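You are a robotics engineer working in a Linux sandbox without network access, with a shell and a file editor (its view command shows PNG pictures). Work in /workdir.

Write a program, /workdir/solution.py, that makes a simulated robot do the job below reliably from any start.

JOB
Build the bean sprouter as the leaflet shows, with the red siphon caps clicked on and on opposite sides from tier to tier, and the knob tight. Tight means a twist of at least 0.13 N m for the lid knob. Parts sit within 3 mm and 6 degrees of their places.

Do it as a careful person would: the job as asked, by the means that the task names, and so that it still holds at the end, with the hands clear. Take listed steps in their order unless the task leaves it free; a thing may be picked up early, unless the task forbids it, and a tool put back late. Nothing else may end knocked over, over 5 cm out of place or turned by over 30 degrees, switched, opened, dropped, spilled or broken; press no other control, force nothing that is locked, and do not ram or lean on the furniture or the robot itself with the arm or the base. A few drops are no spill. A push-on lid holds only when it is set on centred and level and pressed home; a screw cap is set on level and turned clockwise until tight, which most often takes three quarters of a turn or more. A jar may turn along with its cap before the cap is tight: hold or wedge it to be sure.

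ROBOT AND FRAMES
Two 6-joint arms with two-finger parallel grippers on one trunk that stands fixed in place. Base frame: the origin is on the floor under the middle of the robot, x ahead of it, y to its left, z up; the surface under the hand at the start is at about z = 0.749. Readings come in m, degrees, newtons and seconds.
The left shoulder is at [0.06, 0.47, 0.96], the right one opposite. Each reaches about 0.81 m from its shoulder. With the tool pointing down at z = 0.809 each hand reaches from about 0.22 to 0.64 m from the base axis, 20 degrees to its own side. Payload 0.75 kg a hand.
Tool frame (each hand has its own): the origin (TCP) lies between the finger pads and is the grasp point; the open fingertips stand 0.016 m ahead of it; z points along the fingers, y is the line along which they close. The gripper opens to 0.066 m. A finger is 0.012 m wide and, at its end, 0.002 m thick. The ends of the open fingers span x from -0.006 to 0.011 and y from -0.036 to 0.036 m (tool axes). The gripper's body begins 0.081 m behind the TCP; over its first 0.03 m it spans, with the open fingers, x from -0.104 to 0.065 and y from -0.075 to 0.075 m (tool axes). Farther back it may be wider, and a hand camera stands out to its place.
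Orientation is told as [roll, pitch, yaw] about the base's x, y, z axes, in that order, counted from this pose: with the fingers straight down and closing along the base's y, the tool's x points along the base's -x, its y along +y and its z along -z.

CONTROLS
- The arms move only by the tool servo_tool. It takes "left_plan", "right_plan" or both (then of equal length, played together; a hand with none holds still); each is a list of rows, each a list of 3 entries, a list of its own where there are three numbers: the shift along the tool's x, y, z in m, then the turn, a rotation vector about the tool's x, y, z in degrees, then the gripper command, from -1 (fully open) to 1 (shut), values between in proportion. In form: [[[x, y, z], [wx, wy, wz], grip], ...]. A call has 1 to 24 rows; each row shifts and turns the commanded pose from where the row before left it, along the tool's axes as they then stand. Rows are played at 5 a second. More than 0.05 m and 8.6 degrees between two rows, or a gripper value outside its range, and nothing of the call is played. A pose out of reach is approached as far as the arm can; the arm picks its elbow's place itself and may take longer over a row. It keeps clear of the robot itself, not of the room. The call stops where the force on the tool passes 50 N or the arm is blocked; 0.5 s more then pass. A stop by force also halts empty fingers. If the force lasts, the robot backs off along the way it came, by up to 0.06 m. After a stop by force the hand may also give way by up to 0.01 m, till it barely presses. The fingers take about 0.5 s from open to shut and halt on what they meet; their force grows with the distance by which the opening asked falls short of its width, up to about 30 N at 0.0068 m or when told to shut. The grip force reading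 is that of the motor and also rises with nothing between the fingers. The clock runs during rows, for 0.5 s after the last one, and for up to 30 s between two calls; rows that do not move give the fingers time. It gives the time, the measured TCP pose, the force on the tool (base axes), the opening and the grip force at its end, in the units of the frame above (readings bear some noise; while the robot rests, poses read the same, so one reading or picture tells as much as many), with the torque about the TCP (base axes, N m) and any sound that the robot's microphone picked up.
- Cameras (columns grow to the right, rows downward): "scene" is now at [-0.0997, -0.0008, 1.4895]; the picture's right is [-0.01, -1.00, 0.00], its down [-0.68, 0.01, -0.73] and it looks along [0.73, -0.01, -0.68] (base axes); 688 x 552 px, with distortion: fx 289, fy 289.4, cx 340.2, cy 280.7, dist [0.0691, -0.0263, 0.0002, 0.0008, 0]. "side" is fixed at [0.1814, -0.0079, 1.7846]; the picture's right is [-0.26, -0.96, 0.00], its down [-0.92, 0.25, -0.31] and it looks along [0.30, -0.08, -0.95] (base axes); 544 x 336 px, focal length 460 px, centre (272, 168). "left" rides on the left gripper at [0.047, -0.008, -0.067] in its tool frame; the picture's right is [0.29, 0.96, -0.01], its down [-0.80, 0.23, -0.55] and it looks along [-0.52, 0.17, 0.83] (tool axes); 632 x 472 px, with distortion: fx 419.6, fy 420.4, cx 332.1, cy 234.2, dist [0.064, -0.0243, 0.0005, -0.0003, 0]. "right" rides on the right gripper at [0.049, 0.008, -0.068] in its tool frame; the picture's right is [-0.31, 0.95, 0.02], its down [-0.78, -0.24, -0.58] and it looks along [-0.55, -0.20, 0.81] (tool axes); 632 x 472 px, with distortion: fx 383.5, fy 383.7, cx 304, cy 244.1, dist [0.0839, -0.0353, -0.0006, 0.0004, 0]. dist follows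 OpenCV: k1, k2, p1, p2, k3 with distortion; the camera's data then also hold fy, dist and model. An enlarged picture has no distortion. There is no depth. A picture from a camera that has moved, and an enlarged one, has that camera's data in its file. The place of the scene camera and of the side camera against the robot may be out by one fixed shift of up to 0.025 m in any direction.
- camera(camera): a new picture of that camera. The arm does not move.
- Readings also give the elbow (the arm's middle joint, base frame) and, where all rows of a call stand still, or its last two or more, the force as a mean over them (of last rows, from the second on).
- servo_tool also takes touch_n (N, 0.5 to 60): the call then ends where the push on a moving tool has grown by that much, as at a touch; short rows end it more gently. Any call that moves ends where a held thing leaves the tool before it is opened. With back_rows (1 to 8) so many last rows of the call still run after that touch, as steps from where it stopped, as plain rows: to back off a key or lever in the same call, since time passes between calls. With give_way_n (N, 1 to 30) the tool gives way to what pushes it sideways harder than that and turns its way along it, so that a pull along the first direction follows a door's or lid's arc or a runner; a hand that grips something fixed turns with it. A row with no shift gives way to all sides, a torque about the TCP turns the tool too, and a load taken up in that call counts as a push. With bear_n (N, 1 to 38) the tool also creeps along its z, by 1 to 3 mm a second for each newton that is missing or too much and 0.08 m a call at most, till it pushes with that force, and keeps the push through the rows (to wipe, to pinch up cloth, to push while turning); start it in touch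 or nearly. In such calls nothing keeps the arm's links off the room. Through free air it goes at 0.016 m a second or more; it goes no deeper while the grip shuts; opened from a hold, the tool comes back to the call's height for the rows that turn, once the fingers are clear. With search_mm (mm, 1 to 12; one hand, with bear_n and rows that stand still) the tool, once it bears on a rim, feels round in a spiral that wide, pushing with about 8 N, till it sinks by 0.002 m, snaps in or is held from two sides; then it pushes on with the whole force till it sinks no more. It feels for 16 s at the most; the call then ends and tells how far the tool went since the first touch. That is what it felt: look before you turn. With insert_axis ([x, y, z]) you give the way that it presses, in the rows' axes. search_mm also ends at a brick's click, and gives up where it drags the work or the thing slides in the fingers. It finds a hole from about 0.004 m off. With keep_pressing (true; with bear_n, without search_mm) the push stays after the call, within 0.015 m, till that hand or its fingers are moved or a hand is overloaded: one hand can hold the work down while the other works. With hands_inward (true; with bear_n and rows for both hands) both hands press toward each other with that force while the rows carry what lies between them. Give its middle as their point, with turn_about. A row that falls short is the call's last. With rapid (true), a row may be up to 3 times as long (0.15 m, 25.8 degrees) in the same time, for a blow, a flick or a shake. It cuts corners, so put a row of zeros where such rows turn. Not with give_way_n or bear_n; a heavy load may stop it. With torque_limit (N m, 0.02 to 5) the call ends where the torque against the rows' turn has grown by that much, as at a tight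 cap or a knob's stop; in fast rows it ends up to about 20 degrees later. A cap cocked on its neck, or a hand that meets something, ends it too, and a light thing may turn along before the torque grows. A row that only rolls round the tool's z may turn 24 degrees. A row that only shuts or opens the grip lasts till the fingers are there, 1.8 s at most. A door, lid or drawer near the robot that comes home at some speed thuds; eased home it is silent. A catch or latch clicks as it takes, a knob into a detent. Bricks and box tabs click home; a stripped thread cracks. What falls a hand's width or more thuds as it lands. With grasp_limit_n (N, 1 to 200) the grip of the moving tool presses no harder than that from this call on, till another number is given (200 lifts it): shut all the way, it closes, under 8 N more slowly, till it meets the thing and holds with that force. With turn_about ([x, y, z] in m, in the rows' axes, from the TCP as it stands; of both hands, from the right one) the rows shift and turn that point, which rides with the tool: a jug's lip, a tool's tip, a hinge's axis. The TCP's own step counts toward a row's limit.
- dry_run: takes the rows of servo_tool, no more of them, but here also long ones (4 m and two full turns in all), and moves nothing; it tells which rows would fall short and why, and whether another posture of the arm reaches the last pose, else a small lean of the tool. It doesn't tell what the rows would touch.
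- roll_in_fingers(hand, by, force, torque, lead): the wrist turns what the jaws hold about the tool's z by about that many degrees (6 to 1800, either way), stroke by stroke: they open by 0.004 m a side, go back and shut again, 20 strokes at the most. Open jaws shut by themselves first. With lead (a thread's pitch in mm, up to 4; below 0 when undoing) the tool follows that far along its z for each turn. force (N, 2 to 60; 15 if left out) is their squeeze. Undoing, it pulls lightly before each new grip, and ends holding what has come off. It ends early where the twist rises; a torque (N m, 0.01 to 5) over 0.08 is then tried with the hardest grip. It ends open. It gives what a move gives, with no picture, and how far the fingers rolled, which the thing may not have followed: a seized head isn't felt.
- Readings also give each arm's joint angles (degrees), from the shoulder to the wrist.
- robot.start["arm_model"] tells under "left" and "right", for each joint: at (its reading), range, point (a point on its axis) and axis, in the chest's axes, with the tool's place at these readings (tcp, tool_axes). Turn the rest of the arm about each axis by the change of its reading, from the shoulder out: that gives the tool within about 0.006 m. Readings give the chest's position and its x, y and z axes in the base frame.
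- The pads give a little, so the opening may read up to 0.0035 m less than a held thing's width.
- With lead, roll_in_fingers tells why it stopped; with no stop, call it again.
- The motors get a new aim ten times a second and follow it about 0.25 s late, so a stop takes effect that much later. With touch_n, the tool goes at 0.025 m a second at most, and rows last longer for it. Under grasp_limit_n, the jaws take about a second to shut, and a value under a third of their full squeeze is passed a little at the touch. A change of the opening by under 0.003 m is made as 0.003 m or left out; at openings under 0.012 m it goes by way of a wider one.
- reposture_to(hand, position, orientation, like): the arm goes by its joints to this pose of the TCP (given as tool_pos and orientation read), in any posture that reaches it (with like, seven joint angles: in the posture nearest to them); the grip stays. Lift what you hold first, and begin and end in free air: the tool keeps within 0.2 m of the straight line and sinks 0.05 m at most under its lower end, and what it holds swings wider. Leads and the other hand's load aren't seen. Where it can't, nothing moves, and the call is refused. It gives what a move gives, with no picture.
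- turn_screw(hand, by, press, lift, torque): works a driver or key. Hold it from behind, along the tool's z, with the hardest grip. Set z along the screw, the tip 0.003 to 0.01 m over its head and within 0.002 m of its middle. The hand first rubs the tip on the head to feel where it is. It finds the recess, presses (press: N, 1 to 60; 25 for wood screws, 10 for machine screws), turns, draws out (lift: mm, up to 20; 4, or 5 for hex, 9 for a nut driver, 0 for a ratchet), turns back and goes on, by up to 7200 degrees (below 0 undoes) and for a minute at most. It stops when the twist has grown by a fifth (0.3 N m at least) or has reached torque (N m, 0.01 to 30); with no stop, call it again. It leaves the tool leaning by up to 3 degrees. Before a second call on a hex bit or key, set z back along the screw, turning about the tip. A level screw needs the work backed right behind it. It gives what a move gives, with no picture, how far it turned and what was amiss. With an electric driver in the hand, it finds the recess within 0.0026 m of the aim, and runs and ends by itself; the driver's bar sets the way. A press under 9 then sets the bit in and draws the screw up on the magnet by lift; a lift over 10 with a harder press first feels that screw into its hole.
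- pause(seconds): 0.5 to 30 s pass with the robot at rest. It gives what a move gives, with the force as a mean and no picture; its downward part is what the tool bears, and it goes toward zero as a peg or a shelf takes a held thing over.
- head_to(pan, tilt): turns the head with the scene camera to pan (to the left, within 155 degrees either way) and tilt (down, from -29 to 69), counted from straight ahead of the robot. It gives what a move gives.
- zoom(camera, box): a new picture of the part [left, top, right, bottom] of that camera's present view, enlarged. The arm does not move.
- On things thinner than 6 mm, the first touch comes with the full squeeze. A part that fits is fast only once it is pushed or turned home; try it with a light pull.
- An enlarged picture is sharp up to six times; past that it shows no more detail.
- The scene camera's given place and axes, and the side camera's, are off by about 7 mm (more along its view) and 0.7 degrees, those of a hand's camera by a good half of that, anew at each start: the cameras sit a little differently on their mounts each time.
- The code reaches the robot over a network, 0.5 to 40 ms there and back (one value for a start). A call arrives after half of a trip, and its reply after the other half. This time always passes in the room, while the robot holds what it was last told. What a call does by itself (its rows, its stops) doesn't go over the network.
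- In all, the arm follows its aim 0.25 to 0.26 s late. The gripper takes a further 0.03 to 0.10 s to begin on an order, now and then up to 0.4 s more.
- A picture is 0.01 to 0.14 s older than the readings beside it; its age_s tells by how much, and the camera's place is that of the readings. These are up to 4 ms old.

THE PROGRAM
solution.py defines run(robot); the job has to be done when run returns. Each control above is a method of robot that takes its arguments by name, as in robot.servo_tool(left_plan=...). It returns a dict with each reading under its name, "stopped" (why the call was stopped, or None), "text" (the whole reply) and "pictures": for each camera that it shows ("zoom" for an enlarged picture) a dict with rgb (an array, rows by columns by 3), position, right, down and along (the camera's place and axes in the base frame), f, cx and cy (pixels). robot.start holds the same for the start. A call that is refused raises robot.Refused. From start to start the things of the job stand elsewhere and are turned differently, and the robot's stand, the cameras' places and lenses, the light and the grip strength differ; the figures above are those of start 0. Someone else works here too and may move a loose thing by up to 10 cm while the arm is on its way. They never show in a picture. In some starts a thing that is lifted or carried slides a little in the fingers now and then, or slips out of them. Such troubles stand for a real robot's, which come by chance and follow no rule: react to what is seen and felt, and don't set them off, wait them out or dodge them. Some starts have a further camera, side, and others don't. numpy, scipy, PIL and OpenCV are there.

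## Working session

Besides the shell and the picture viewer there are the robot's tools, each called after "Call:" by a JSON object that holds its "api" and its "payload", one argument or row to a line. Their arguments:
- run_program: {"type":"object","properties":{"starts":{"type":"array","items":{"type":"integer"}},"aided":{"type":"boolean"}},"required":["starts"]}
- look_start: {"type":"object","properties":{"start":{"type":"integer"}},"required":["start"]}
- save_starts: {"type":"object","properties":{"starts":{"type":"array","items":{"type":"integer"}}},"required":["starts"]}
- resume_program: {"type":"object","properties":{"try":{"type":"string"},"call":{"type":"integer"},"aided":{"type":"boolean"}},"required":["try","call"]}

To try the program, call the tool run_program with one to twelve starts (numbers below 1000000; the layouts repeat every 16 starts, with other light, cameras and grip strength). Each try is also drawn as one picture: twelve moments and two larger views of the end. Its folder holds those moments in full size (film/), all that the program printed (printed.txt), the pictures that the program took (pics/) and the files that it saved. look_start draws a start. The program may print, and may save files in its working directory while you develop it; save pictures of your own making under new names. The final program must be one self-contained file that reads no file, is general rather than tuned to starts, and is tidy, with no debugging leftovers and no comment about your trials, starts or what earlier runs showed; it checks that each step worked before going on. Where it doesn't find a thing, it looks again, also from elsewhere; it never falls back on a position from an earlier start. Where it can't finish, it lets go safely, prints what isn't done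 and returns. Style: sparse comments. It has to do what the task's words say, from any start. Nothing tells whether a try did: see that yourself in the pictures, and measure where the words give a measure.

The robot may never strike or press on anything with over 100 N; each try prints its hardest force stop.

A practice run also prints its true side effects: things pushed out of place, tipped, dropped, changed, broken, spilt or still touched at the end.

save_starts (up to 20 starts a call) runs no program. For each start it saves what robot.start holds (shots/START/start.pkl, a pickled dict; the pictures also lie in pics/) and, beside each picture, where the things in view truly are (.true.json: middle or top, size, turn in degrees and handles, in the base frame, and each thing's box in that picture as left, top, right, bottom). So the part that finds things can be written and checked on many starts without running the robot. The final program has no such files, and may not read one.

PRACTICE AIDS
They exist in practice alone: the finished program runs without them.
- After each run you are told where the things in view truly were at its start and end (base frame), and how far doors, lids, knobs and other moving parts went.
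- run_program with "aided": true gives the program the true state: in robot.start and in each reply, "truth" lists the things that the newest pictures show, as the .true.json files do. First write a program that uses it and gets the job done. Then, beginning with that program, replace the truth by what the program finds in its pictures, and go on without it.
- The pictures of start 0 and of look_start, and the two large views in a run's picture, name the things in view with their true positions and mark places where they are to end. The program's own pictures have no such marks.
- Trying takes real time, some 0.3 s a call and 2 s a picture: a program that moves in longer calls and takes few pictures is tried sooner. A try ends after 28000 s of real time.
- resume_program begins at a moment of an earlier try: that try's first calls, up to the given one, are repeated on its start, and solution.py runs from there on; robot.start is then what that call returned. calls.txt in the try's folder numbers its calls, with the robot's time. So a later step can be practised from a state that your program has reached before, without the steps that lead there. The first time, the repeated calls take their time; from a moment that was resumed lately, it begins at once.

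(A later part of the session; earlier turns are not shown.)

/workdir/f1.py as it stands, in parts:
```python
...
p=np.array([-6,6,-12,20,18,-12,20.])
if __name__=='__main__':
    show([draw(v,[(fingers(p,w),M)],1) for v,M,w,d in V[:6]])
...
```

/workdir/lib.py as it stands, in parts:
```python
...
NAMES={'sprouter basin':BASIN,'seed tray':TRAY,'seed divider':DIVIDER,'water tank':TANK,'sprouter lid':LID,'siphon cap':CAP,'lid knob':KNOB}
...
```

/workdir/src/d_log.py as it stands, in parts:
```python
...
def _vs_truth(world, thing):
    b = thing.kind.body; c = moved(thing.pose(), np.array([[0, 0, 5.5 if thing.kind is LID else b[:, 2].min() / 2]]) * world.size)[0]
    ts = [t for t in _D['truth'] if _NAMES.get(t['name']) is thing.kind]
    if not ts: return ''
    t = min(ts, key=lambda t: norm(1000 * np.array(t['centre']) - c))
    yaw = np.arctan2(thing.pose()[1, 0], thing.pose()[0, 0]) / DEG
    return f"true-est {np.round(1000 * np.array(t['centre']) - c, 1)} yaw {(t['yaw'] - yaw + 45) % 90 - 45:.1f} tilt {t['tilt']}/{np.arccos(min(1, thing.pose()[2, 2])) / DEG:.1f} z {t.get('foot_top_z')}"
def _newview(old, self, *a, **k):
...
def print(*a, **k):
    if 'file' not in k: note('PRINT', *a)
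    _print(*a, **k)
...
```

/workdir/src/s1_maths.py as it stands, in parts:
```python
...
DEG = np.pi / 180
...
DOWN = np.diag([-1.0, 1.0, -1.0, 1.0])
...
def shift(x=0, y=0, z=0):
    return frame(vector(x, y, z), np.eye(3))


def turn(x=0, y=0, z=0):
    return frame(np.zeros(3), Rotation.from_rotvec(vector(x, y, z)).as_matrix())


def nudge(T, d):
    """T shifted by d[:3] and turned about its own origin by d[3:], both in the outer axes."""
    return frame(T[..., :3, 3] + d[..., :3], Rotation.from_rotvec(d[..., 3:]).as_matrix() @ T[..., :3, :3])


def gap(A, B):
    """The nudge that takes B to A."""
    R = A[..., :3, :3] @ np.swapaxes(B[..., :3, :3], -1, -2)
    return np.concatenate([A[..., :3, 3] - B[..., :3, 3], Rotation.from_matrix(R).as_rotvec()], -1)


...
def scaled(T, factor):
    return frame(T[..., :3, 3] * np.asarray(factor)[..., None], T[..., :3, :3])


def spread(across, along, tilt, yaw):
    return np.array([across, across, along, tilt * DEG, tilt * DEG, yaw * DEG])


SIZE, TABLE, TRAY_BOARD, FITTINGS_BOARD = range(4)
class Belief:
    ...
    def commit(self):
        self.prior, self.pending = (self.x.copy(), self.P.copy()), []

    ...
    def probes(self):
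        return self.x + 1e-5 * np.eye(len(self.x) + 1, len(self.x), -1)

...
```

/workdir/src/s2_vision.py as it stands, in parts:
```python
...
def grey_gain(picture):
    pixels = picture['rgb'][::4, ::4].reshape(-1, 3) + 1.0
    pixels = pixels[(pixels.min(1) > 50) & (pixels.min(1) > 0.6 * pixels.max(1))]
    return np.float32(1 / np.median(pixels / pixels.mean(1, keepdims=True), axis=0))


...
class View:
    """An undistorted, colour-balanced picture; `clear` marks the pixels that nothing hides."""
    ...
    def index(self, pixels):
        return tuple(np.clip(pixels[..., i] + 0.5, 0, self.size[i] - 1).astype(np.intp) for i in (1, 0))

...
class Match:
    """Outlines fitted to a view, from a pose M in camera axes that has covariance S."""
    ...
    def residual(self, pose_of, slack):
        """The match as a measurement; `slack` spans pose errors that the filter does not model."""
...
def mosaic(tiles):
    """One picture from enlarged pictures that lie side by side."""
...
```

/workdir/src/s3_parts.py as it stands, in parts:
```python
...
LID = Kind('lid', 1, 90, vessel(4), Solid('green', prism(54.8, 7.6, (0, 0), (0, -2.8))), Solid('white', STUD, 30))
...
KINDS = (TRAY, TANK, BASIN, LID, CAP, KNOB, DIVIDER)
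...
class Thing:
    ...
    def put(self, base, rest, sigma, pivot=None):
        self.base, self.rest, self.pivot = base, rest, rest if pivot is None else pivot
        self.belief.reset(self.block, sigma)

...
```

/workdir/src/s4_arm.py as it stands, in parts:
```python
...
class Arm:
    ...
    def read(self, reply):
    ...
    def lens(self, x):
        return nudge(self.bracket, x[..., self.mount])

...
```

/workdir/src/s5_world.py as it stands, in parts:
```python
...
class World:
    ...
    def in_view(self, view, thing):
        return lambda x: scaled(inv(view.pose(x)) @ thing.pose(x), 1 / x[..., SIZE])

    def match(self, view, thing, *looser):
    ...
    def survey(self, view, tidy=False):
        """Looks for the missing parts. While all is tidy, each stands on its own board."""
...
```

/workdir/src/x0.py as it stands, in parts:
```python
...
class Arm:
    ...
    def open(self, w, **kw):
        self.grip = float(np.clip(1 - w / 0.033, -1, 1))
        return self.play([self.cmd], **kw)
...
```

Call:
{"api": "run_program", "payload": {
  "starts": [18,36,37,38],
  "aided": true
}}

```text
start 18: the program ran to its end; ended at 767 s after 745 calls; force stops 0; side effects: none; picture: runs/017_start18/film.png
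truly, at the start (base frame, m): sprouter basin middle [0.426, -0.062, 0.765], turned 164.0 degrees; seed tray middle [0.333, 0.175, 0.783], turned 70.0 degrees; seed divider middle [0.475, -0.224, 0.775], turned 86.0 degrees; seed tray middle [0.477, 0.322, 0.783], turned 158.0 degrees; seed divider middle [0.447, -0.279, 0.775], turned -52.0 degrees; seed tray middle [0.325, 0.323, 0.783], turned 98.0 degrees; seed divider middle [0.456, -0.353, 0.775], turned 89.0 degrees; water tank middle [0.485, 0.185, 0.783], turned -18.0 degrees; sprouter lid middle [0.326, -0.364, 0.778], turned 75.0 degrees; siphon cap middle [0.302, -0.17, 0.772], turned -86.0 degrees; siphon cap middle [0.288, -0.255, 0.772], turned -53.0 degrees; siphon cap middle [0.352, -0.178, 0.772], turned 95.0 degrees; siphon cap middle [0.37, -0.222, 0.772], turned -52.0 degrees; lid knob middle [0.46, -0.402, 0.772], turned 78.0 degrees; fittings board middle [0.395, -0.3, 0.756], turned -94.0 degrees; seed tray board middle [0.409, 0.248, 0.751], turned -97.0 degrees
truly, at the end (base frame, m): sprouter basin middle [0.301, -0.023, 0.765], turned 179.0 degrees; seed tray middle [0.301, -0.024, 0.805], turned 89.0 degrees; seed divider middle [0.301, -0.036, 0.805], turned 89.0 degrees; seed tray middle [0.477, 0.322, 0.783], turned 158.0 degrees; seed divider middle [0.447, -0.279, 0.775], turned -52.0 degrees; seed tray middle [0.301, -0.03, 0.844], turned -92.0 degrees; seed divider middle [0.456, -0.353, 0.775], turned 89.0 degrees; water tank middle [0.485, 0.185, 0.783], turned -18.0 degrees; sprouter lid middle [0.326, -0.364, 0.778], turned 75.0 degrees; siphon cap middle [0.302, 0.004, 0.802], turned -72.0 degrees; siphon cap middle [0.287, -0.256, 0.772], turned -53.0 degrees; siphon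 cap middle [0.352, -0.178, 0.772], turned 95.0 degrees; siphon cap middle [0.37, -0.223, 0.772], turned -52.0 degrees; lid knob middle [0.46, -0.403, 0.772], turned 78.0 degrees; kitchen scale tare button middle [0.332, 0.543, 0.76], slid to -0.0 (shut 0.0, open 0.002); kitchen scale middle [0.42, 0.594, 0.75], turned -92.0 degrees
truly, parts that move: kitchen scale tare button slides from 0 (shut) to 2 (open) mm: -0 at the start, -0 to -0 on the way, -0 at the end
Setback: the basin does not sit in its place
Setback: the seed tray does not sit in its place
Setback: the seed tray does not sit in its place
Setback: the seed tray does not sit in its place
Setback: the seed tray does not sit in its place
Setback: the seed tray does not sit in its place
Setback: the seed tray does not sit in its place
Setback: the seed tray does not sit in its place
Setback: no basin was found
Setback: no basin was found
Setback: no basin was found
Setback: no basin was found
Not done: fit the basin, fit the seed tray, fit the divider, fit the siphon cap, fit the seed tray, fit the divider, fit the siphon cap, fit the seed tray, fit the divider, fit the siphon cap, fit the water tank, fit the siphon cap, fit the lid, fit the lid knob, tighten the knob

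start 36: the program ran to its end; ended at 403 s after 339 calls; force stops 0; side effects: none; picture: runs/017_start36/film.png
truly, at the start (base frame, m): sprouter basin middle [0.505, -0.048, 0.774], turned -168.0 degrees; seed tray middle [0.39, 0.106, 0.791], turned 87.0 degrees; seed divider middle [0.531, -0.341, 0.784], turned -67.0 degrees; seed tray middle [0.374, 0.268, 0.791], turned 18.0 degrees; seed divider middle [0.555, -0.391, 0.784], turned -48.0 degrees; seed tray middle [0.513, 0.293, 0.791], turned -87.0 degrees; seed divider middle [0.548, -0.457, 0.784], turned 95.0 degrees; water tank middle [0.529, 0.125, 0.791], turned 3.0 degrees; sprouter lid middle [0.413, -0.494, 0.787], turned 134.0 degrees; siphon cap middle [0.36, -0.342, 0.781], turned -126.0 degrees; siphon cap middle [0.336, -0.367, 0.781], turned -38.0 degrees; siphon cap middle [0.419, -0.304, 0.781], turned 131.0 degrees; siphon cap middle [0.418, -0.353, 0.781], turned -59.0 degrees; lid knob middle [0.521, -0.526, 0.781], turned 77.0 degrees; seed tray board middle [0.459, 0.201, 0.759], turned -84.0 degrees; fittings board middle [0.478, -0.427, 0.764], turned -86.0 degrees
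truly, at the end (base frame, m): sprouter basin middle [0.349, -0.07, 0.774], turned -91.0 degrees; seed tray middle [0.39, 0.106, 0.791], turned 87.0 degrees; seed divider middle [0.345, -0.087, 0.836], turned -95.0 degrees; seed tray middle [0.35, -0.073, 0.818], turned 89.0 degrees; seed divider middle [0.555, -0.391, 0.784], turned -48.0 degrees; seed tray middle [0.513, 0.293, 0.791], turned -87.0 degrees; seed divider middle [0.35, -0.108, 0.808], turned 89.0 degrees; water tank middle [0.529, 0.125, 0.791], turned 3.0 degrees; sprouter lid middle [0.413, -0.494, 0.787], turned 134.0 degrees; siphon cap middle [0.36, -0.342, 0.781], turned -126.0 degrees; siphon cap middle [0.336, -0.367, 0.781], turned -38.0 degrees; siphon cap middle [0.419, -0.304, 0.781], turned 131.0 degrees; siphon cap middle [0.418, -0.353, 0.781], turned -59.0 degrees; lid knob middle [0.521, -0.526, 0.781], turned 77.0 degrees; kitchen scale tare button middle [0.369, 0.493, 0.767], slid to -0.0 (shut 0.0, open 0.002); kitchen scale middle [0.455, 0.549, 0.757], turned -89.0 degrees
truly, parts that move: kitchen scale tare button slides from 0 (shut) to 2 (open) mm: -0 at the start, -0 to -0 on the way, -0 at the end
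Setback: the divider does not sit in its place
Setback: the divider is not where it was
Setback: the divider is not where it was
Setback: the divider is not seen over the seed tray
Setback: the divider is not seen over the seed tray
Setback: the divider is not seen over the seed tray
Setback: the divider is not seen over the seed tray
Setback: the divider is not seen over the seed tray
Setback: the divider is not seen over the seed tray
Setback: the divider is not seen over the seed tray
Setback: the divider does not sit in its place
Setback: the divider is not seen over the seed tray
Not done: fit the divider, fit the siphon cap, fit the seed tray, fit the divider, fit the siphon cap, fit the seed tray, fit the divider, fit the siphon cap, fit the water tank, fit the siphon cap, fit the lid, fit the lid knob, tighten the knob

start 37: the program ran to its end; ended at 681 s after 639 calls; force stops 1, the hardest at 60 N; side effects: none; picture: runs/017_start37/film.png
truly, at the start (base frame, m): sprouter basin middle [0.523, -0.116, 0.772], turned 44.0 degrees; seed tray middle [0.363, 0.111, 0.789], turned 105.0 degrees; seed divider middle [0.573, -0.301, 0.782], turned 99.0 degrees; seed tray middle [0.344, 0.245, 0.789], turned -160.0 degrees; seed divider middle [0.579, -0.338, 0.782], turned 109.0 degrees; seed tray middle [0.515, 0.132, 0.789], turned 3.0 degrees; seed divider middle [0.578, -0.407, 0.782], turned -115.0 degrees; water tank middle [0.494, 0.289, 0.789], turned -160.0 degrees; sprouter lid middle [0.419, -0.428, 0.785], turned 70.0 degrees; siphon cap middle [0.367, -0.262, 0.779], turned -34.0 degrees; siphon cap middle [0.362, -0.315, 0.779], turned 10.0 degrees; siphon cap middle [0.424, -0.277, 0.779], turned -91.0 degrees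; siphon cap middle [0.43, -0.333, 0.779], turned -1.0 degrees; lid knob middle [0.566, -0.446, 0.779], turned 84.0 degrees; fittings board middle [0.493, -0.377, 0.762], turned -85.0 degrees; seed tray board middle [0.427, 0.197, 0.757], turned -84.0 degrees
truly, at the end (base frame, m): sprouter basin middle [0.369, -0.133, 0.772], turned 92.0 degrees; seed tray middle [0.393, -0.035, 0.806], turned 91.0 degrees; seed divider middle [0.573, -0.301, 0.782], turned 99.0 degrees; seed tray middle [0.412, -0.165, 0.858], turned 85.0 degrees; seed divider middle [0.579, -0.338, 0.782], turned 109.0 degrees; seed tray middle [0.369, -0.133, 0.813], turned -89.0 degrees; seed divider middle [0.369, -0.121, 0.813], turned -88.0 degrees; water tank middle [0.494, 0.289, 0.789], turned -160.0 degrees; sprouter lid middle [0.419, -0.428, 0.785], turned 70.0 degrees; siphon cap middle [0.367, -0.262, 0.779], turned -34.0 degrees; siphon cap middle [0.362, -0.315, 0.779], turned 10.0 degrees; siphon cap middle [0.424, -0.277, 0.779], turned -91.0 degrees; siphon cap middle [0.369, -0.163, 0.81], turned 29.0 degrees; lid knob middle [0.566, -0.446, 0.779], turned 84.0 degrees; kitchen scale tare button middle [0.318, 0.494, 0.765], slid to -0.0 (shut 0.0, open 0.002); kitchen scale middle [0.398, 0.558, 0.755], turned -84.0 degrees
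truly, parts that move: kitchen scale tare button slides from 0 (shut) to 2 (open) mm: -0 at the start, -0 to -0 on the way, -0 at the end
Setback: the basin does not sit in its place
Setback: the basin does not sit in its place
Setback: the right arm was stopped: stopped in row 8 (right hand): the held thing left the tool; the commanded pose is now the measured one
Setback: the seed tray does not sit in its place
Setback: the seed tray does not sit in its place
Setback: the left arm was stopped: stopped in row 2 (left hand): the force on the tool passed its limit at 60 N (the readings are from after the stop); the commanded pose is now the measured one
Setback: the seed tray cannot be brought to its place
Setback: the left arm was stopped: stopped in row 7 (left hand): the held thing left the tool; the commanded pose is now the measured one
Setback: no seed tray was found
Setback: no seed tray was found
Setback: no seed tray was found
Setback: no seed tray was found
Not done: fit the seed tray, fit the divider, fit the siphon cap, fit the seed tray, fit the divider, fit the siphon cap, fit the water tank, fit the siphon cap, fit the lid, fit the lid knob, tighten the knob

start 38: the program ran to its end; ended at 528 s after 520 calls; force stops 3, the hardest at 57 N; side effects: none; picture: runs/017_start38/film.png
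truly, at the start (base frame, m): sprouter basin middle [0.547, 0.002, 0.779], turned 120.0 degrees; seed tray middle [0.309, 0.288, 0.796], turned 8.0 degrees; seed divider middle [0.546, -0.132, 0.789], turned -88.0 degrees; seed tray middle [0.303, 0.422, 0.796], turned -86.0 degrees; seed divider middle [0.559, -0.2, 0.789], turned -109.0 degrees; seed tray middle [0.408, -0.298, 0.797], turned -159.0 degrees; seed divider middle [0.554, -0.259, 0.789], turned -116.0 degrees; water tank middle [0.473, 0.45, 0.796], turned -90.0 degrees; sprouter lid middle [0.484, 0.286, 0.79], turned 28.0 degrees; siphon cap middle [0.364, -0.142, 0.786], turned -44.0 degrees; siphon cap middle [0.343, -0.2, 0.786], turned -141.0 degrees; siphon cap middle [0.403, -0.143, 0.786], turned 12.0 degrees; siphon cap middle [0.404, -0.184, 0.786], turned 83.0 degrees; lid knob middle [0.568, -0.326, 0.786], turned 157.0 degrees; fittings board middle [0.478, -0.245, 0.77], turned -76.0 degrees; seed tray board middle [0.408, 0.357, 0.765], turned -85.0 degrees
truly, at the end (base frame, m): sprouter basin middle [0.339, 0.026, 0.779], turned 80.0 degrees; seed tray middle [0.338, 0.027, 0.818], turned 80.0 degrees; seed divider middle [0.546, -0.115, 0.777], turned 147.0 degrees; seed tray middle [0.303, 0.422, 0.796], turned -86.0 degrees; seed divider middle [0.562, -0.189, 0.784], turned -165.0 degrees; seed tray middle [0.409, -0.297, 0.797], turned -159.0 degrees; seed divider middle [0.566, -0.263, 0.789], turned -115.0 degrees; water tank middle [0.473, 0.45, 0.796], turned -90.0 degrees; sprouter lid middle [0.484, 0.286, 0.79], turned 28.0 degrees; siphon cap middle [0.364, -0.142, 0.786], turned -44.0 degrees; siphon cap middle [0.343, -0.199, 0.786], turned -141.0 degrees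; siphon cap middle [0.403, -0.142, 0.786], turned 13.0 degrees; siphon cap middle [0.405, -0.183, 0.786], turned 84.0 degrees; lid knob middle [0.57, -0.324, 0.786], turned 157.0 degrees; kitchen scale tare button middle [0.297, 0.613, 0.774], slid to -0.0 (shut 0.0, open 0.002); kitchen scale middle [0.377, 0.677, 0.764], turned -84.0 degrees
truly, parts that move: kitchen scale tare button slides from 0 (shut) to 2 (open) mm: -0 at the start, -0 to -0 on the way, -0 at the end
Setback: the right arm was stopped: stopped in row 1 (right hand): the force on the tool passed its limit at 50 N (the readings are from after the stop); the commanded pose is now the measured one
Setback: the divider is not seen over the seed tray
Setback: the right arm was stopped: stopped in row 1 (right hand): the force on the tool passed its limit at 53 N (the readings are from after the stop); the commanded pose is now the measured one
Setback: the right arm was stopped: stopped in row 1 (right hand): the force on the tool passed its limit at 57 N (the readings are from after the stop); the commanded pose is now the measured one
Setback: the divider does not go in
Setback: the divider is not seen over the seed tray
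Setback: the divider is not seen over the seed tray
Setback: the divider is not seen over the seed tray
Setback: the divider is not seen over the seed tray
Setback: the divider is not seen over the seed tray
Setback: the divider is not seen over the seed tray
Setback: the divider is not seen over the seed tray
Not done: fit the divider, fit the siphon cap, fit the seed tray, fit the divider, fit the siphon cap, fit the seed tray, fit the divider, fit the siphon cap, fit the water tank, fit the siphon cap, fit the lid, fit the lid knob, tighten the knob
```

```bash
cd /workdir && cat > lg.sh <<'E'
#!/bin/bash
# lg.sh RUN FROM TO [grep -v pattern] : compact log between call numbers
awk -F'[][ ]' -v a=$2 -v b=$3 '/^\[/{n=$2} n>=a&&n<=b' runs/$1*/log.txt | grep -v -E "${4:-^$}" | sed -E 's/^\[([0-9]+) [0-9]+s\]/\1/; s/seed |siphon |water //g; s/ z \[[0-9., ]*\]$//; s/true-est/T/; s/ +/ /g; s/\[ /[/g' | cut -c1-${W:-330}
E
chmod +x lg.sh; ./lg.sh 017_start18 40 56; echo; ./lg.sh 017_start18 0 2000 | grep -E "FETCH|PLACED|AFTER|PRINT|SURVEY" | head -32
```

```text
42 v42 right basin held q1.00 s0.12 z1.3 [-0.43 0.15 1.7 0.04 -0.44 0.24] T [13. 1.2 0.6] yaw 0.6 tilt 0/0.5
42 width 2.2
46 lower (0.9,0.2,24.4|0.4|0N) (-0.2,0.1,12.4|0.1|1N) (-0.4,-0.4,0.1|0.1|0N)
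50 lower (-0.3,-0.1,31.0|0.2|1N) (-0.8,0.3,28.0|0.4|1N) (-0.5,0.2,27.5|0.4|4N) (-0.5,0.5,27.5|0.5|9N)
54 v54 right basin q1.00 s0.45 z1.3 [-0.28 1.14 1.3 0.03 -0.01 -0.59] T [11. 6. -0.6] yaw 0.0 tilt 0/0.0
55 v55 scene basin q1.00 s0.86 z4.7 [5.31 1.32 0.05 -0.03 0.02 -0.24] T [11.7 6.1 -1.2] yaw 0.6 tilt 0/0.0
55 AFTER basin [-1.48 5.08 -1.34 -0.07 -1.4 -0.78] 
55 PRINT Setback: the basin does not sit in its place

7 SURVEY v7 found 14 missing []
27 FETCH basin [412.93 -63.72 789.63] size 1.0086 right cost 0.01 [-54.16 -3. -4.14] lean 0.0 votes [0. 0. 0. 0.]
55 AFTER basin [-1.48 5.08 -1.34 -0.07 -1.4 -0.78] 
55 PRINT Setback: the basin does not sit in its place
59 SURVEY v59 found 0 [] missing []
59 FETCH basin [290.66 -16.76 789.08] size 1.0074 left cost 0.0 [54.1 -3. -4.12] lean 0.0 votes [0. 0. 0. 0.]
87 AFTER basin [-1.26 -0.13 0. -0. -0.01 0.71] 
87 FETCH tray [323.43 172.97 806.61] size 1.0064 left cost 0.07 [54.04 -3. -4.1 ] lean 0.0 votes [9.84 0.98 0.84 0.81]
114 PLACED tray [-0.46 -0.4 1.8 0.12 -0.49 -0.33] slip [0.16 0.12 3.65 0.16 0.35 -0. ]
119 AFTER tray [0.06 -0. 0.73 -0.09 0.13 -0.25] [18.81 1.51 0.47 2.02]
119 FETCH divider [462.04 -226.15 787.45] size 1.0068 right cost 0.69 [0. 13.11 -0.08] lean 0.0 votes [0. 0. 0. 0.]
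218 PLACED divider [1.83 -0.05 4.61 0.48 -0.27 -0.05] slip [-0.59 -0.38 -5.15 3.48 -2.54 -0.42]
223 AFTER divider [-1.03 -2.32 1.37 0.21 2.42 0.15] 
223 FETCH cap [291.39 -169.28 782.27] size 1.0056 right cost 0.74 [0.78 2.9 0.94] lean 0.0 votes [0. 0. 0. 0.]
257 PLACED cap [0.28 0.69 0.62 0.38 -0.4 -0.23] slip [-0.08 -0.05 -1.81 0.07 0.04 -0.05]
267 AFTER cap [-0.04 -0.32 -0.3 -0.08 0.03 -0.05] 
267 FETCH tray [316.78 320.22 806.16] size 1.0056 left cost 0.34 [-54. 3. -4.09] lean 0.0 votes [1.51 6.49 3.5 -0.06]
312 PLACED tray [1.41 -0.44 5.92 -0.32 -0.23 0.13] slip [0.66 0.24 -0.15 0.12 -0.48 0.05]
317 AFTER tray [0. 0. 0. 0. 0. 0.] [10.89 4.46 0.61 1.85]
317 PRINT Setback: the tray does not sit in its place
321 SURVEY v321 found 1 [('tray', array([418., 24., 786.]))] missing []
321 FETCH tray [417.62 23.5 786.03] size 1.0054 left cost 0.02 [-53.99 3. -4.09] lean 0.0 votes [1.53 0.15 1.06 1.88]
367 PLACED tray [0.96 0.03 5.05 -0.35 -0.03 -0.05] slip [0.28 0.62 0.7 0.47 -0.3 0.2 ]
372 AFTER tray [0. 0. 0. 0. 0. 0.] [4.26 2.95 -0.33 1.64]
372 PRINT Setback: the tray does not sit in its place
376 SURVEY v376 found 1 [('tray', array([407., 28., 785.]))] missing []
376 FETCH tray [407.44 27.65 785.37] size 1.0053 left cost 0.01 [-53.98 3. -4.08] lean 0.0 votes [1.56 -0.01 1.15 1.66]
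418 PLACED tray [2.35 -1.26 6.05 -0.58 -0.35 0.42] slip [0.12 0.24 -0.42 0.21 -0.5 0.18]
423 AFTER tray [0. 0. 0. 0. 0. 0.] [3.33 2.97 -0.07 2.17]
423 PRINT Setback: the tray does not sit in its place
427 SURVEY v427 found 1 [('tray', array([407., 18., 785.]))] missing []
427 FETCH tray [407.46 18.22 784.84] size 1.0052 left cost 0.01 [-53.98 3. -4.08] lean 0.0 votes [-0.08 -0.04 0.15 1.5 ]
```

```bash
cd /workdir && cat lib.py | head -40; ls runs/013_start18/pics | head -24 | tr '\n' ' '; cat runs/013_start18/pics/$(ls runs/013_start18/pics | grep zoom.json | head -1); ls runs/013_start18 | grep -v jpg; head -c 600 runs/013_start18/calls.txt
```

```text
import os; os.environ["OMP_NUM_THREADS"]=os.environ["OPENBLAS_NUM_THREADS"]="1"
import pickle, glob, sys, time
for _f in sorted(glob.glob('/workdir/src/s[0-9]_*.py')): exec(compile(open(_f).read(),_f,'exec'))
np.set_printoptions(precision=2,suppress=True,linewidth=200)
def readT(r,h): return frame(1000*np.array(r[h+'_tool_pos']),Rotation.from_euler('xyz',r[h+'_orientation'],degrees=True).as_matrix())@DOWN
def draw(view,items,k=1.5,gamma=.75):
    im=np.uint8(np.clip((np.clip(view.rgb,0,255)/255)**gamma*255,0,255))
    im[view.clear==0]=im[view.clear==0]*.8+np.array([25,25,0])
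    im=cv2.resize(im,None,fx=k,fy=k,interpolation=cv2.INTER_CUBIC)
    for it in items:
        shapes,M=it[:2]; col=it[2] if len(it)>2 else (255,0,255)
        for s in shapes:
            for p in view.pixel(moved(M,view.trace(s,M)[0])):
                if abs(p).max()<5000: cv2.circle(im,tuple((((p+.5)*k-.5)*16).astype(int).tolist()),18,col,-1,cv2.LINE_AA,4)
    return im
def show(ims,cols=3,name='pics/m.png'):
    h=max(i.shape[0] for i in ims); w=max(i.shape[1] for i in ims)
    M=np.zeros((h*((len(ims)+cols-1)//cols),w*cols,3),np.uint8)
    for k,i in enumerate(ims): M[k//cols*h:k//cols*h+i.shape[0],k%cols*w:k%cols*w+i.shape[1]]=i
    cv2.imwrite('/workdir/'+name,M[...,::-1])
def edge_pixels(v,shape,M,reach=3):
    P,n=v.trace(shape,M); C=moved(M,P); u=v.pixel(C); ok=(v.clear[v.index(u)]>0)&(C[:,2]>15)
    o,f,J,_=v.edges([shape],M,reach)
    return (u[ok]+o[:,None]*n[ok])[f]
def hull_dist(v,shape,M,q):
    u=v.pixel(moved(M,shape.points)); h=u[cv2.convexHull(np.float32(u),returnPoints=False)[:,0]]
    e=np.roll(h,-1,0)-h; n=unit(e[:,::-1]*[1,-1]); n*=np.sign(np.sum(n*(h-h.mean(0)),1))[:,None]
    return (q@n.T-np.sum(n*h,1)).max(1)
def gn(f,z,its=4,c=1.):
    for _ in range(its):
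        r=f(z); J=np.stack([(f(z+1e-3*e)-r)*1e3 for e in np.eye(len(z))],1); w=1/(1+(r/c)**2)**2
        H=J.T*w@J+np.eye(len(z)); z=z-np.linalg.solve(H,J.T*w@r+z)
    return z,f(z),np.sqrt(np.diag(inv(H)))
def plot(curves,w=300,h=220,title='',xr=None,yr=None):
    im=np.full((h,w,3),255,np.uint8); A=np.concatenate([np.c_[x,y] for x,y in curves]); lo,hi=A.min(0)-1e-6,A.max(0)+1e-6
    if xr: lo[0],hi[0]=xr
    if yr: lo[1],hi[1]=yr
    for (x,y),c in zip(curves,itertools.cycle([(220,0,0),(0,150,0),(0,0,220),(200,150,0),(0,170,170),(170,0,170)])):
        p=np.int32((np.c_[x,y]-lo)/(hi-lo)*[w-10,-(h-24)]+[5,h-5]); cv2.polylines(im,[p],False,c,1,cv2.LINE_AA)
        for a in p: cv2.circle(im,tuple(a.tolist()),1,c,-1)
000_left.json 000_left.png 000_right.json 000_right.png 000_scene.json 000_scene.png 000_side.json 000_side.png 005_scene.json 005_scene.png 006_zoom.json 006_zoom.png 007_zoom.json 007_zoom.png 008_zoom.json 008_zoom.png 011_left.json 011_left.png 013_left.json 013_left.png 016_left.json 016_left.png 018_left.json 018_left.png {"position": [-0.1115, -0.0002, 1.4733], "right": [-0.0014, -1.0, 0.0], "down": [-0.7885, 0.0011, -0.615], "along": [0.615, -0.0009, -0.7885], "f": 986.8, "cx": 835.5, "cy": 290.9, "age_s": 0.103}calls.txt
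film
film.png
log.txt
matches.pkl
pics
printed.txt
solution.py
1 4.0 s servo_tool
2 6.5 s servo_tool
3 7.7 s head_to
4 7.7 s camera
5 7.8 s zoom
6 7.8 s zoom
7 7.9 s zoom
8 16.4 s servo_tool
9 16.5 s camera
10 20.4 s servo_tool
11 20.4 s camera
12 25.5 s servo_tool
13 25.6 s camera
14 29.2 s servo_tool
15 29.2 s camera
16 33.0 s servo_tool
17 33.0 s camera
18 37.9 s servo_tool
19 40.1 s servo_tool
20 40.2 s camera
21 44.1 s servo_tool
22 44.1 s camera
23 49.4 s servo_tool
24 49.5 s camera
25 53.6 s servo_tool
26 53.7 s camera
27 57.5 s servo_tool
28 57.5 s camera
29 58.6 s servo_tool
30 59.5 s servo_tool
31 60.4 s servo_tool
32 61.2 s servo_tool
33 61.9 s
```

Call:
{"api": "save_starts", "payload": {
  "starts": [18,33,35,36,37,38]
}}

```text
shots/18: start.pkl, pics/000_scene.true.json, pics/000_right.true.json, pics/000_left.true.json, pics/000_side.true.json
shots/33: start.pkl, pics/000_scene.true.json, pics/000_right.true.json, pics/000_left.true.json, pics/000_side.true.json
shots/35: start.pkl, pics/000_scene.true.json, pics/000_right.true.json, pics/000_left.true.json, pics/000_side.true.json
shots/36: start.pkl, pics/000_scene.true.json, pics/000_right.true.json, pics/000_left.true.json, pics/000_side.true.json
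shots/37: start.pkl, pics/000_scene.true.json, pics/000_right.true.json, pics/000_left.true.json, pics/000_side.true.json
shots/38: start.pkl, pics/000_scene.true.json, pics/000_right.true.json, pics/000_left.true.json, pics/000_side.true.json
```

```bash
cd /workdir && cat >> lib.py <<'E'
import json
class Run:
    def __init__(s,name):
        s.dir=glob.glob(f'/workdir/runs/{name}*')[0]; s.st=int(s.dir.split('start')[-1])
        calls=[l.split() for l in open(s.dir+'/calls.txt')]
        ns=[int(c[0]) for c in calls if c[3] in('camera','zoom')]
        fs=sorted([f for f in glob.glob(s.dir+'/pics/*.png') if '/000_' not in f],key=lambda f:int(f.split('/')[-1].split('_')[0]))
        s.files=dict(zip(ns,fs)); s.M=pickle.load(open(s.dir+'/matches.pkl','rb'))
        s.gains={c:grey_gain(s.load(f'{s.dir}/pics/000_{c}.png')) for c in('left','right','scene')}; s.gains['zoom']=s.gains['scene']
        if os.path.exists(f'/workdir/shots/{s.st}'):
            s.start=pickle.load(open(f'/workdir/shots/{s.st}/start.pkl','rb'))
            s.truth=list({(t['name'],tuple(t['centre'])):t for f in glob.glob(f'/workdir/shots/{s.st}/pics/*.true.json') for t in json.load(open(f))['things'] if t['name'] in NAMES}.values())
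    def load(s,f): return dict(json.load(open(f[:-3]+'json')),rgb=cv2.imread(f)[...,::-1])
    def cam(s,n): return s.files[n].split('_')[-1][:-4]
    def view(s,n,table=False): return View(mosaic([s.load(s.files[k]) for k in(n-2,n-1,n)]) if table else s.load(s.files[n]),s.gains[s.cam(n)])
E
cat > c1.py <<'E'
exec(open('lib.py').read())
def collect(name):
    r=Run(name); w=World(r)
    n0=sorted(r.files)[3]; v=r.view(n0,True); v.arm=None; v.pose=lambda x,v=v:nudge(v.stated,x[...,w.head])
    for a in w.arms: a.q=a.solve(shift(270,520*a.side,1050)@DOWN)[0]
    w.survey(v,True); obs=[]
    for t in w.things:
        m=w.match(v,t); obs.append((n0,None,v.stated,t.kind.name,m.pose,m.offset,m.J))
    first={}
    for n,kind,held,M0,S0,pose,qual,block,arm,qs,clear in r.M:
        if held: first.setdefault(block,n)
    last=None
    for n,kind,held,M0,S0,pose,qual,block,arm,qs,clear in r.M:
        if arm and n<first.get(block,9999) and qual>.85:
            if n!=last: v=r.view(n); last=n
            v.clear=np.unpackbits(clear)[:v.valid.size].reshape(v.valid.shape)
            K=[k for k in KINDS if k.name==kind][0]
            m=Match(v,K.shapes,pose,np.diag(spread(.15,.6,.15,.15)**2))
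            if m.shown>(.25 if K.big else .8) and m.quality>.85: obs.append((n,arm,qs[arm=='right'],kind,m.pose,m.offset,m.J))
    return obs
D={n:collect(n) for n in('013_start18','013_start33','013_start35','017_start36','017_start37','017_start38')}
pickle.dump(D,open('c1.pkl','wb')); print({k:len(v) for k,v in D.items()})
E
python c1.py
cat > c2.py <<'E'
exec(open('lib.py').read())
D=pickle.load(open('c1.pkl','rb'))
def setup(name,sig,extra=None):
    r=Run(name); w=World(r); b=w.belief
    s=np.mean([t['size'][0] for t in r.truth if NAMES[t['name']].big])/.11; b.x[SIZE]=s
    if extra: extra(w)
    class Fix:
        def pose(s,x): return np.eye(4)
    for t in r.truth:
        K=NAMES[t['name']]; th=[m for m in w.missing if m.kind is K][0]; w.missing.remove(th); w.things.append(th)
        c=1e3*np.array(t['centre']); z=(c[2]+1e3*sum(t['foot_top_z']))/3+s*(-5.5 if K is LID else K.height/2)
        f=Fix(); f.pose=lambda x,T=shift(c[0],c[1],z):T+0*x[...,:1,None]
        th.put(f,turn(z=t['yaw']*DEG),sig)
    res=[]
    for n,arm,q,kind,pose,off,J in D[name]:
        class V: pass
        v=V(); v.arm=arm and w.arms[arm=='right']
        v.pose=(lambda x,a=v.arm,q=q:a.pose(x,q)@a.lens(x)) if arm else (lambda x,q=q:nudge(q,x[...,w.head]))
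        res.append([n,v,kind,pose,off,J])
    return r,w,res
def solve(w,res,upto=9999,slack=(.35,.15),assign=None):
    b=w.belief; b.commit(); x0,P0=b.prior; ms=[]
    for i,(n,v,kind,pose,off,J) in enumerate(res):
        if n>upto: continue
        T=v.pose(b.x)@scaled(pose,b.x[SIZE])
        th=w.things[assign[i]] if assign else min((t for t in w.things if t.kind.name==kind),key=lambda t:norm(t.pose()[:3,3]-T[:3,3]))
        R=inv(th.pose())@T; per=th.kind.period; k=np.round(np.arctan2(R[1,0],R[0,0])/per)*per
        m=Match.__new__(Match); m.pose,m.offset,m.J=pose@turn(z=-k),off,J
        pivot=shift(z=85) if v.arm else m.pose; sg=spread(slack[0],slack[0],slack[1],slack[1]) if v.arm else spread(.12,.12,.08,.08)
        f=m.residual(w.in_view(v,th),gap(nudge(pivot,np.diag(sg))@inv(pivot)@m.pose,m.pose).T); ms.append((n,v,th,m,f))
        if (not assign and (i<45 or i%8==0)) or i==len(res)-1 or res[i+1][0]>upto:
            for it in range(2 if not assign else 6):
                H=inv(P0); g=H@(b.x-x0)
                for *_,f in ms:
                    r=f(b.probes()); Jx=(r[1:]-r[0])*1e5; H=H+Jx@Jx.T; g=g+Jx@r[0]
                b.P=inv(H); b.x=b.x-b.P@g
    return ms
if __name__=='__main__':
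  for name in sys.argv[1:]:
    r,w,res=setup(name,spread(.35,.25,.03,.35)); ms=solve(w,res); x=w.belief.x
    print(name,'size',x[0].round(4),'head',x[w.head]/spread(1,1,1,1))
    for a in w.arms+[None]:
        chi=np.array([norm(f(x)) for n,v,th,m,f in ms if v.arm is a])
        print(' ',a and a.name,len(chi),'rms chi',np.sqrt(np.mean(chi**2)).round(2),'max',chi.max().round(1),*( ('off',x[a.offset]/DEG,'sag',x[a.sag]/DEG,'mount',x[a.mount]/spread(1,1,1,1)) if a else ()))
    print('  thing dev rms',np.sqrt(np.mean([x[t.block][:3]**2 for t in w.things],0)))
    assign=[w.things.index(m[2]) for m in ms]
    for upto in (27,9999):
        r,w,res=setup(name,spread(50,50,.1,5)); solve(w,res,upto,assign=assign); x=w.belief.x
        print('  free',upto,'mean err',np.mean([x[t.block][:3] for t in w.things],0),'sd',np.std([x[t.block][:3] for t in w.things],0),'sigma',np.sqrt(np.diag(w.belief.P))[w.things[0].block][:3],'size',x[0].round(4))
E
(python c2.py 013_start18 017_start36 > /tmp/a.txt &  python c2.py 013_start33 013_start35 > /tmp/b.txt; wait); cat /tmp/a.txt /tmp/b.txt
```

```text
{'013_start18': 58, '013_start33': 56, '013_start35': 51, '017_start36': 46, '017_start37': 47, '017_start38': 44}
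013_start18 size 1.0123 head [13.02  1.71  1.06  0.3   0.03 -0.2 ]
  left 22 rms chi 1.82 max 5.1 off [-0.18  0.87 -0.35  0.66 -0.43 -0.2 ] sag [ 0.   -0.95  1.51 -0.23  3.95  0.  ] mount [-2.46  3.26  0.96 -0.24 -0.11 -0.02]
  right 22 rms chi 2.48 max 6.6 off [-0.58 -0.67  0.85  2.23 -0.45 -0.95] sag [ 0.    1.1  -1.88 10.6  -0.6   0.  ] mount [ 1.88 -0.24  0.74 -0.24 -0.2  -0.01]
  None 14 rms chi 1.87 max 3.3
  thing dev rms [0.29 0.28 0.16]
  free 27 mean err [-0.69  2.52  3.61] sd [0.44 0.59 1.24] sigma [1.35 1.15 3.18] size 1.009
  free 9999 mean err [2.24 3.28 2.42] sd [1.6  0.63 0.98] sigma [0.61 0.69 2.12] size 1.0106
017_start36 size 1.0609 head [-8.05  7.94 -4.09  0.39  0.18 -0.29]
  left 13 rms chi 1.67 max 2.3 off [-0.04  0.89 -0.81  0.93  1.56 -0.49] sag [ 0.   -0.59 -0.25 -1.88  0.13  0.  ] mount [-2.54  0.67  0.31  0.36  0.51 -0.01]
  right 19 rms chi 1.33 max 2.0 off [ 0.62 -1.11  1.36 -1.07 -2.08 -5.4 ] sag [ 0.    1.76 -0.16  0.25  2.91  0.  ] mount [-1.39 -1.12 -4.08  0.28  0.09 -0.07]
  None 14 rms chi 1.89 max 3.6
  thing dev rms [0.21 0.3  0.1 ]
  free 27 mean err [ 3.1   2.92 -3.9 ] sd [3.7  2.1  2.64] sigma [1.32 1.23 2.82] size 1.0631
  free 9999 mean err [ 2.65  3.34 -2.77] sd [3.7  2.04 2.7 ] sigma [0.95 1.04 2.35] size 1.0625
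013_start33 size 0.9367 head [ 0.34  4.07 -7.44 -0.36 -0.82 -0.17]
  left 19 rms chi 2.08 max 3.1 off [ 0.73  1.92 -1.62 -1.19  2.57 -2.39] sag [ 0.   -2.49  0.41 -0.43 -3.5   0.  ] mount [-1.01  1.46  4.19  0.49 -0.21 -0.05]
  right 23 rms chi 2.84 max 7.3 off [ 0.38 -2.39  1.33 -0.26 -1.99 -0.65] sag [ 0.    3.23  0.15  5.89 -4.52  0.  ] mount [ 4.66  3.41 -0.33 -0.22  0.06 -0.02]
  None 14 rms chi 2.0 max 3.1
  thing dev rms [0.39 0.56 0.24]
  free 27 mean err [5.95 4.68 1.35] sd [5.2  1.34 2.95] sigma [1.55 1.4  3.62] size 0.9333
  free 9999 mean err [5.51 6.22 0.65] sd [4.78 1.16 1.47] sigma [0.79 0.83 2.46] size 0.9349
013_start35 size 0.9588 head [  6.27  -4.36 -13.27  -0.13   0.04   0.63]
  left 15 rms chi 1.1 max 2.0 off [ 0.84 -0.28  0.08 -2.26 -0.17 -0.53] sag [ 0.   -0.03  1.22  0.32  0.49  0.  ] mount [ 2.21  4.15 -3.1   0.08  0.02 -0.05]
  right 22 rms chi 1.99 max 3.5 off [ 1.91  0.57 -0.43 -4.69  0.09 -5.56] sag [ 0.   -0.53 -0.34  9.08 -1.17  0.  ] mount [-0.63  0.32 -1.25  0.23  0.33 -0.08]
  None 14 rms chi 1.8 max 3.2
  thing dev rms [0.4  0.4  0.08]
  free 27 mean err [-0.5  -2.18 -0.31] sd [0.54 0.65 1.03] sigma [1.6  1.44 3.46] size 0.9573
  free 9999 mean err [ 1.13 -1.52 -1.97] sd [1.12 0.57 0.82] sigma [0.73 0.89 2.28] size 0.958
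```

```bash
cd /workdir && ls && wc -l src/*.py
```

```text
c1.pkl
c1.py
c2.py
ed.py
f1.py
f2.py
g1.pkl
g1.py
g2.py
g3.pkl
g3.py
g4.py
g5.py
k1.py
k12.pkl
k2.py
k3.py
k4.py
k6.pkl
lg.sh
lib.py
look.py
mk.sh
mont.py
p1.py
p2.py
pics
runs
shots
solution.py
src
start0
t1.py
t2.py
t3.py
  102 src/d_log.py
   29 src/e1.py
   25 src/e2.py
   21 src/e3.py
    9 src/e4.py
   14 src/e5.py
   18 src/e6.py
   38 src/e7.py
  114 src/s1_maths.py
  231 src/s2_vision.py
   87 src/s3_parts.py
  196 src/s4_arm.py
  202 src/s5_world.py
  123 src/s6_plan.py
  357 src/s7_job.py
  130 src/v0.py
   81 src/x0.py
 1777 total
```

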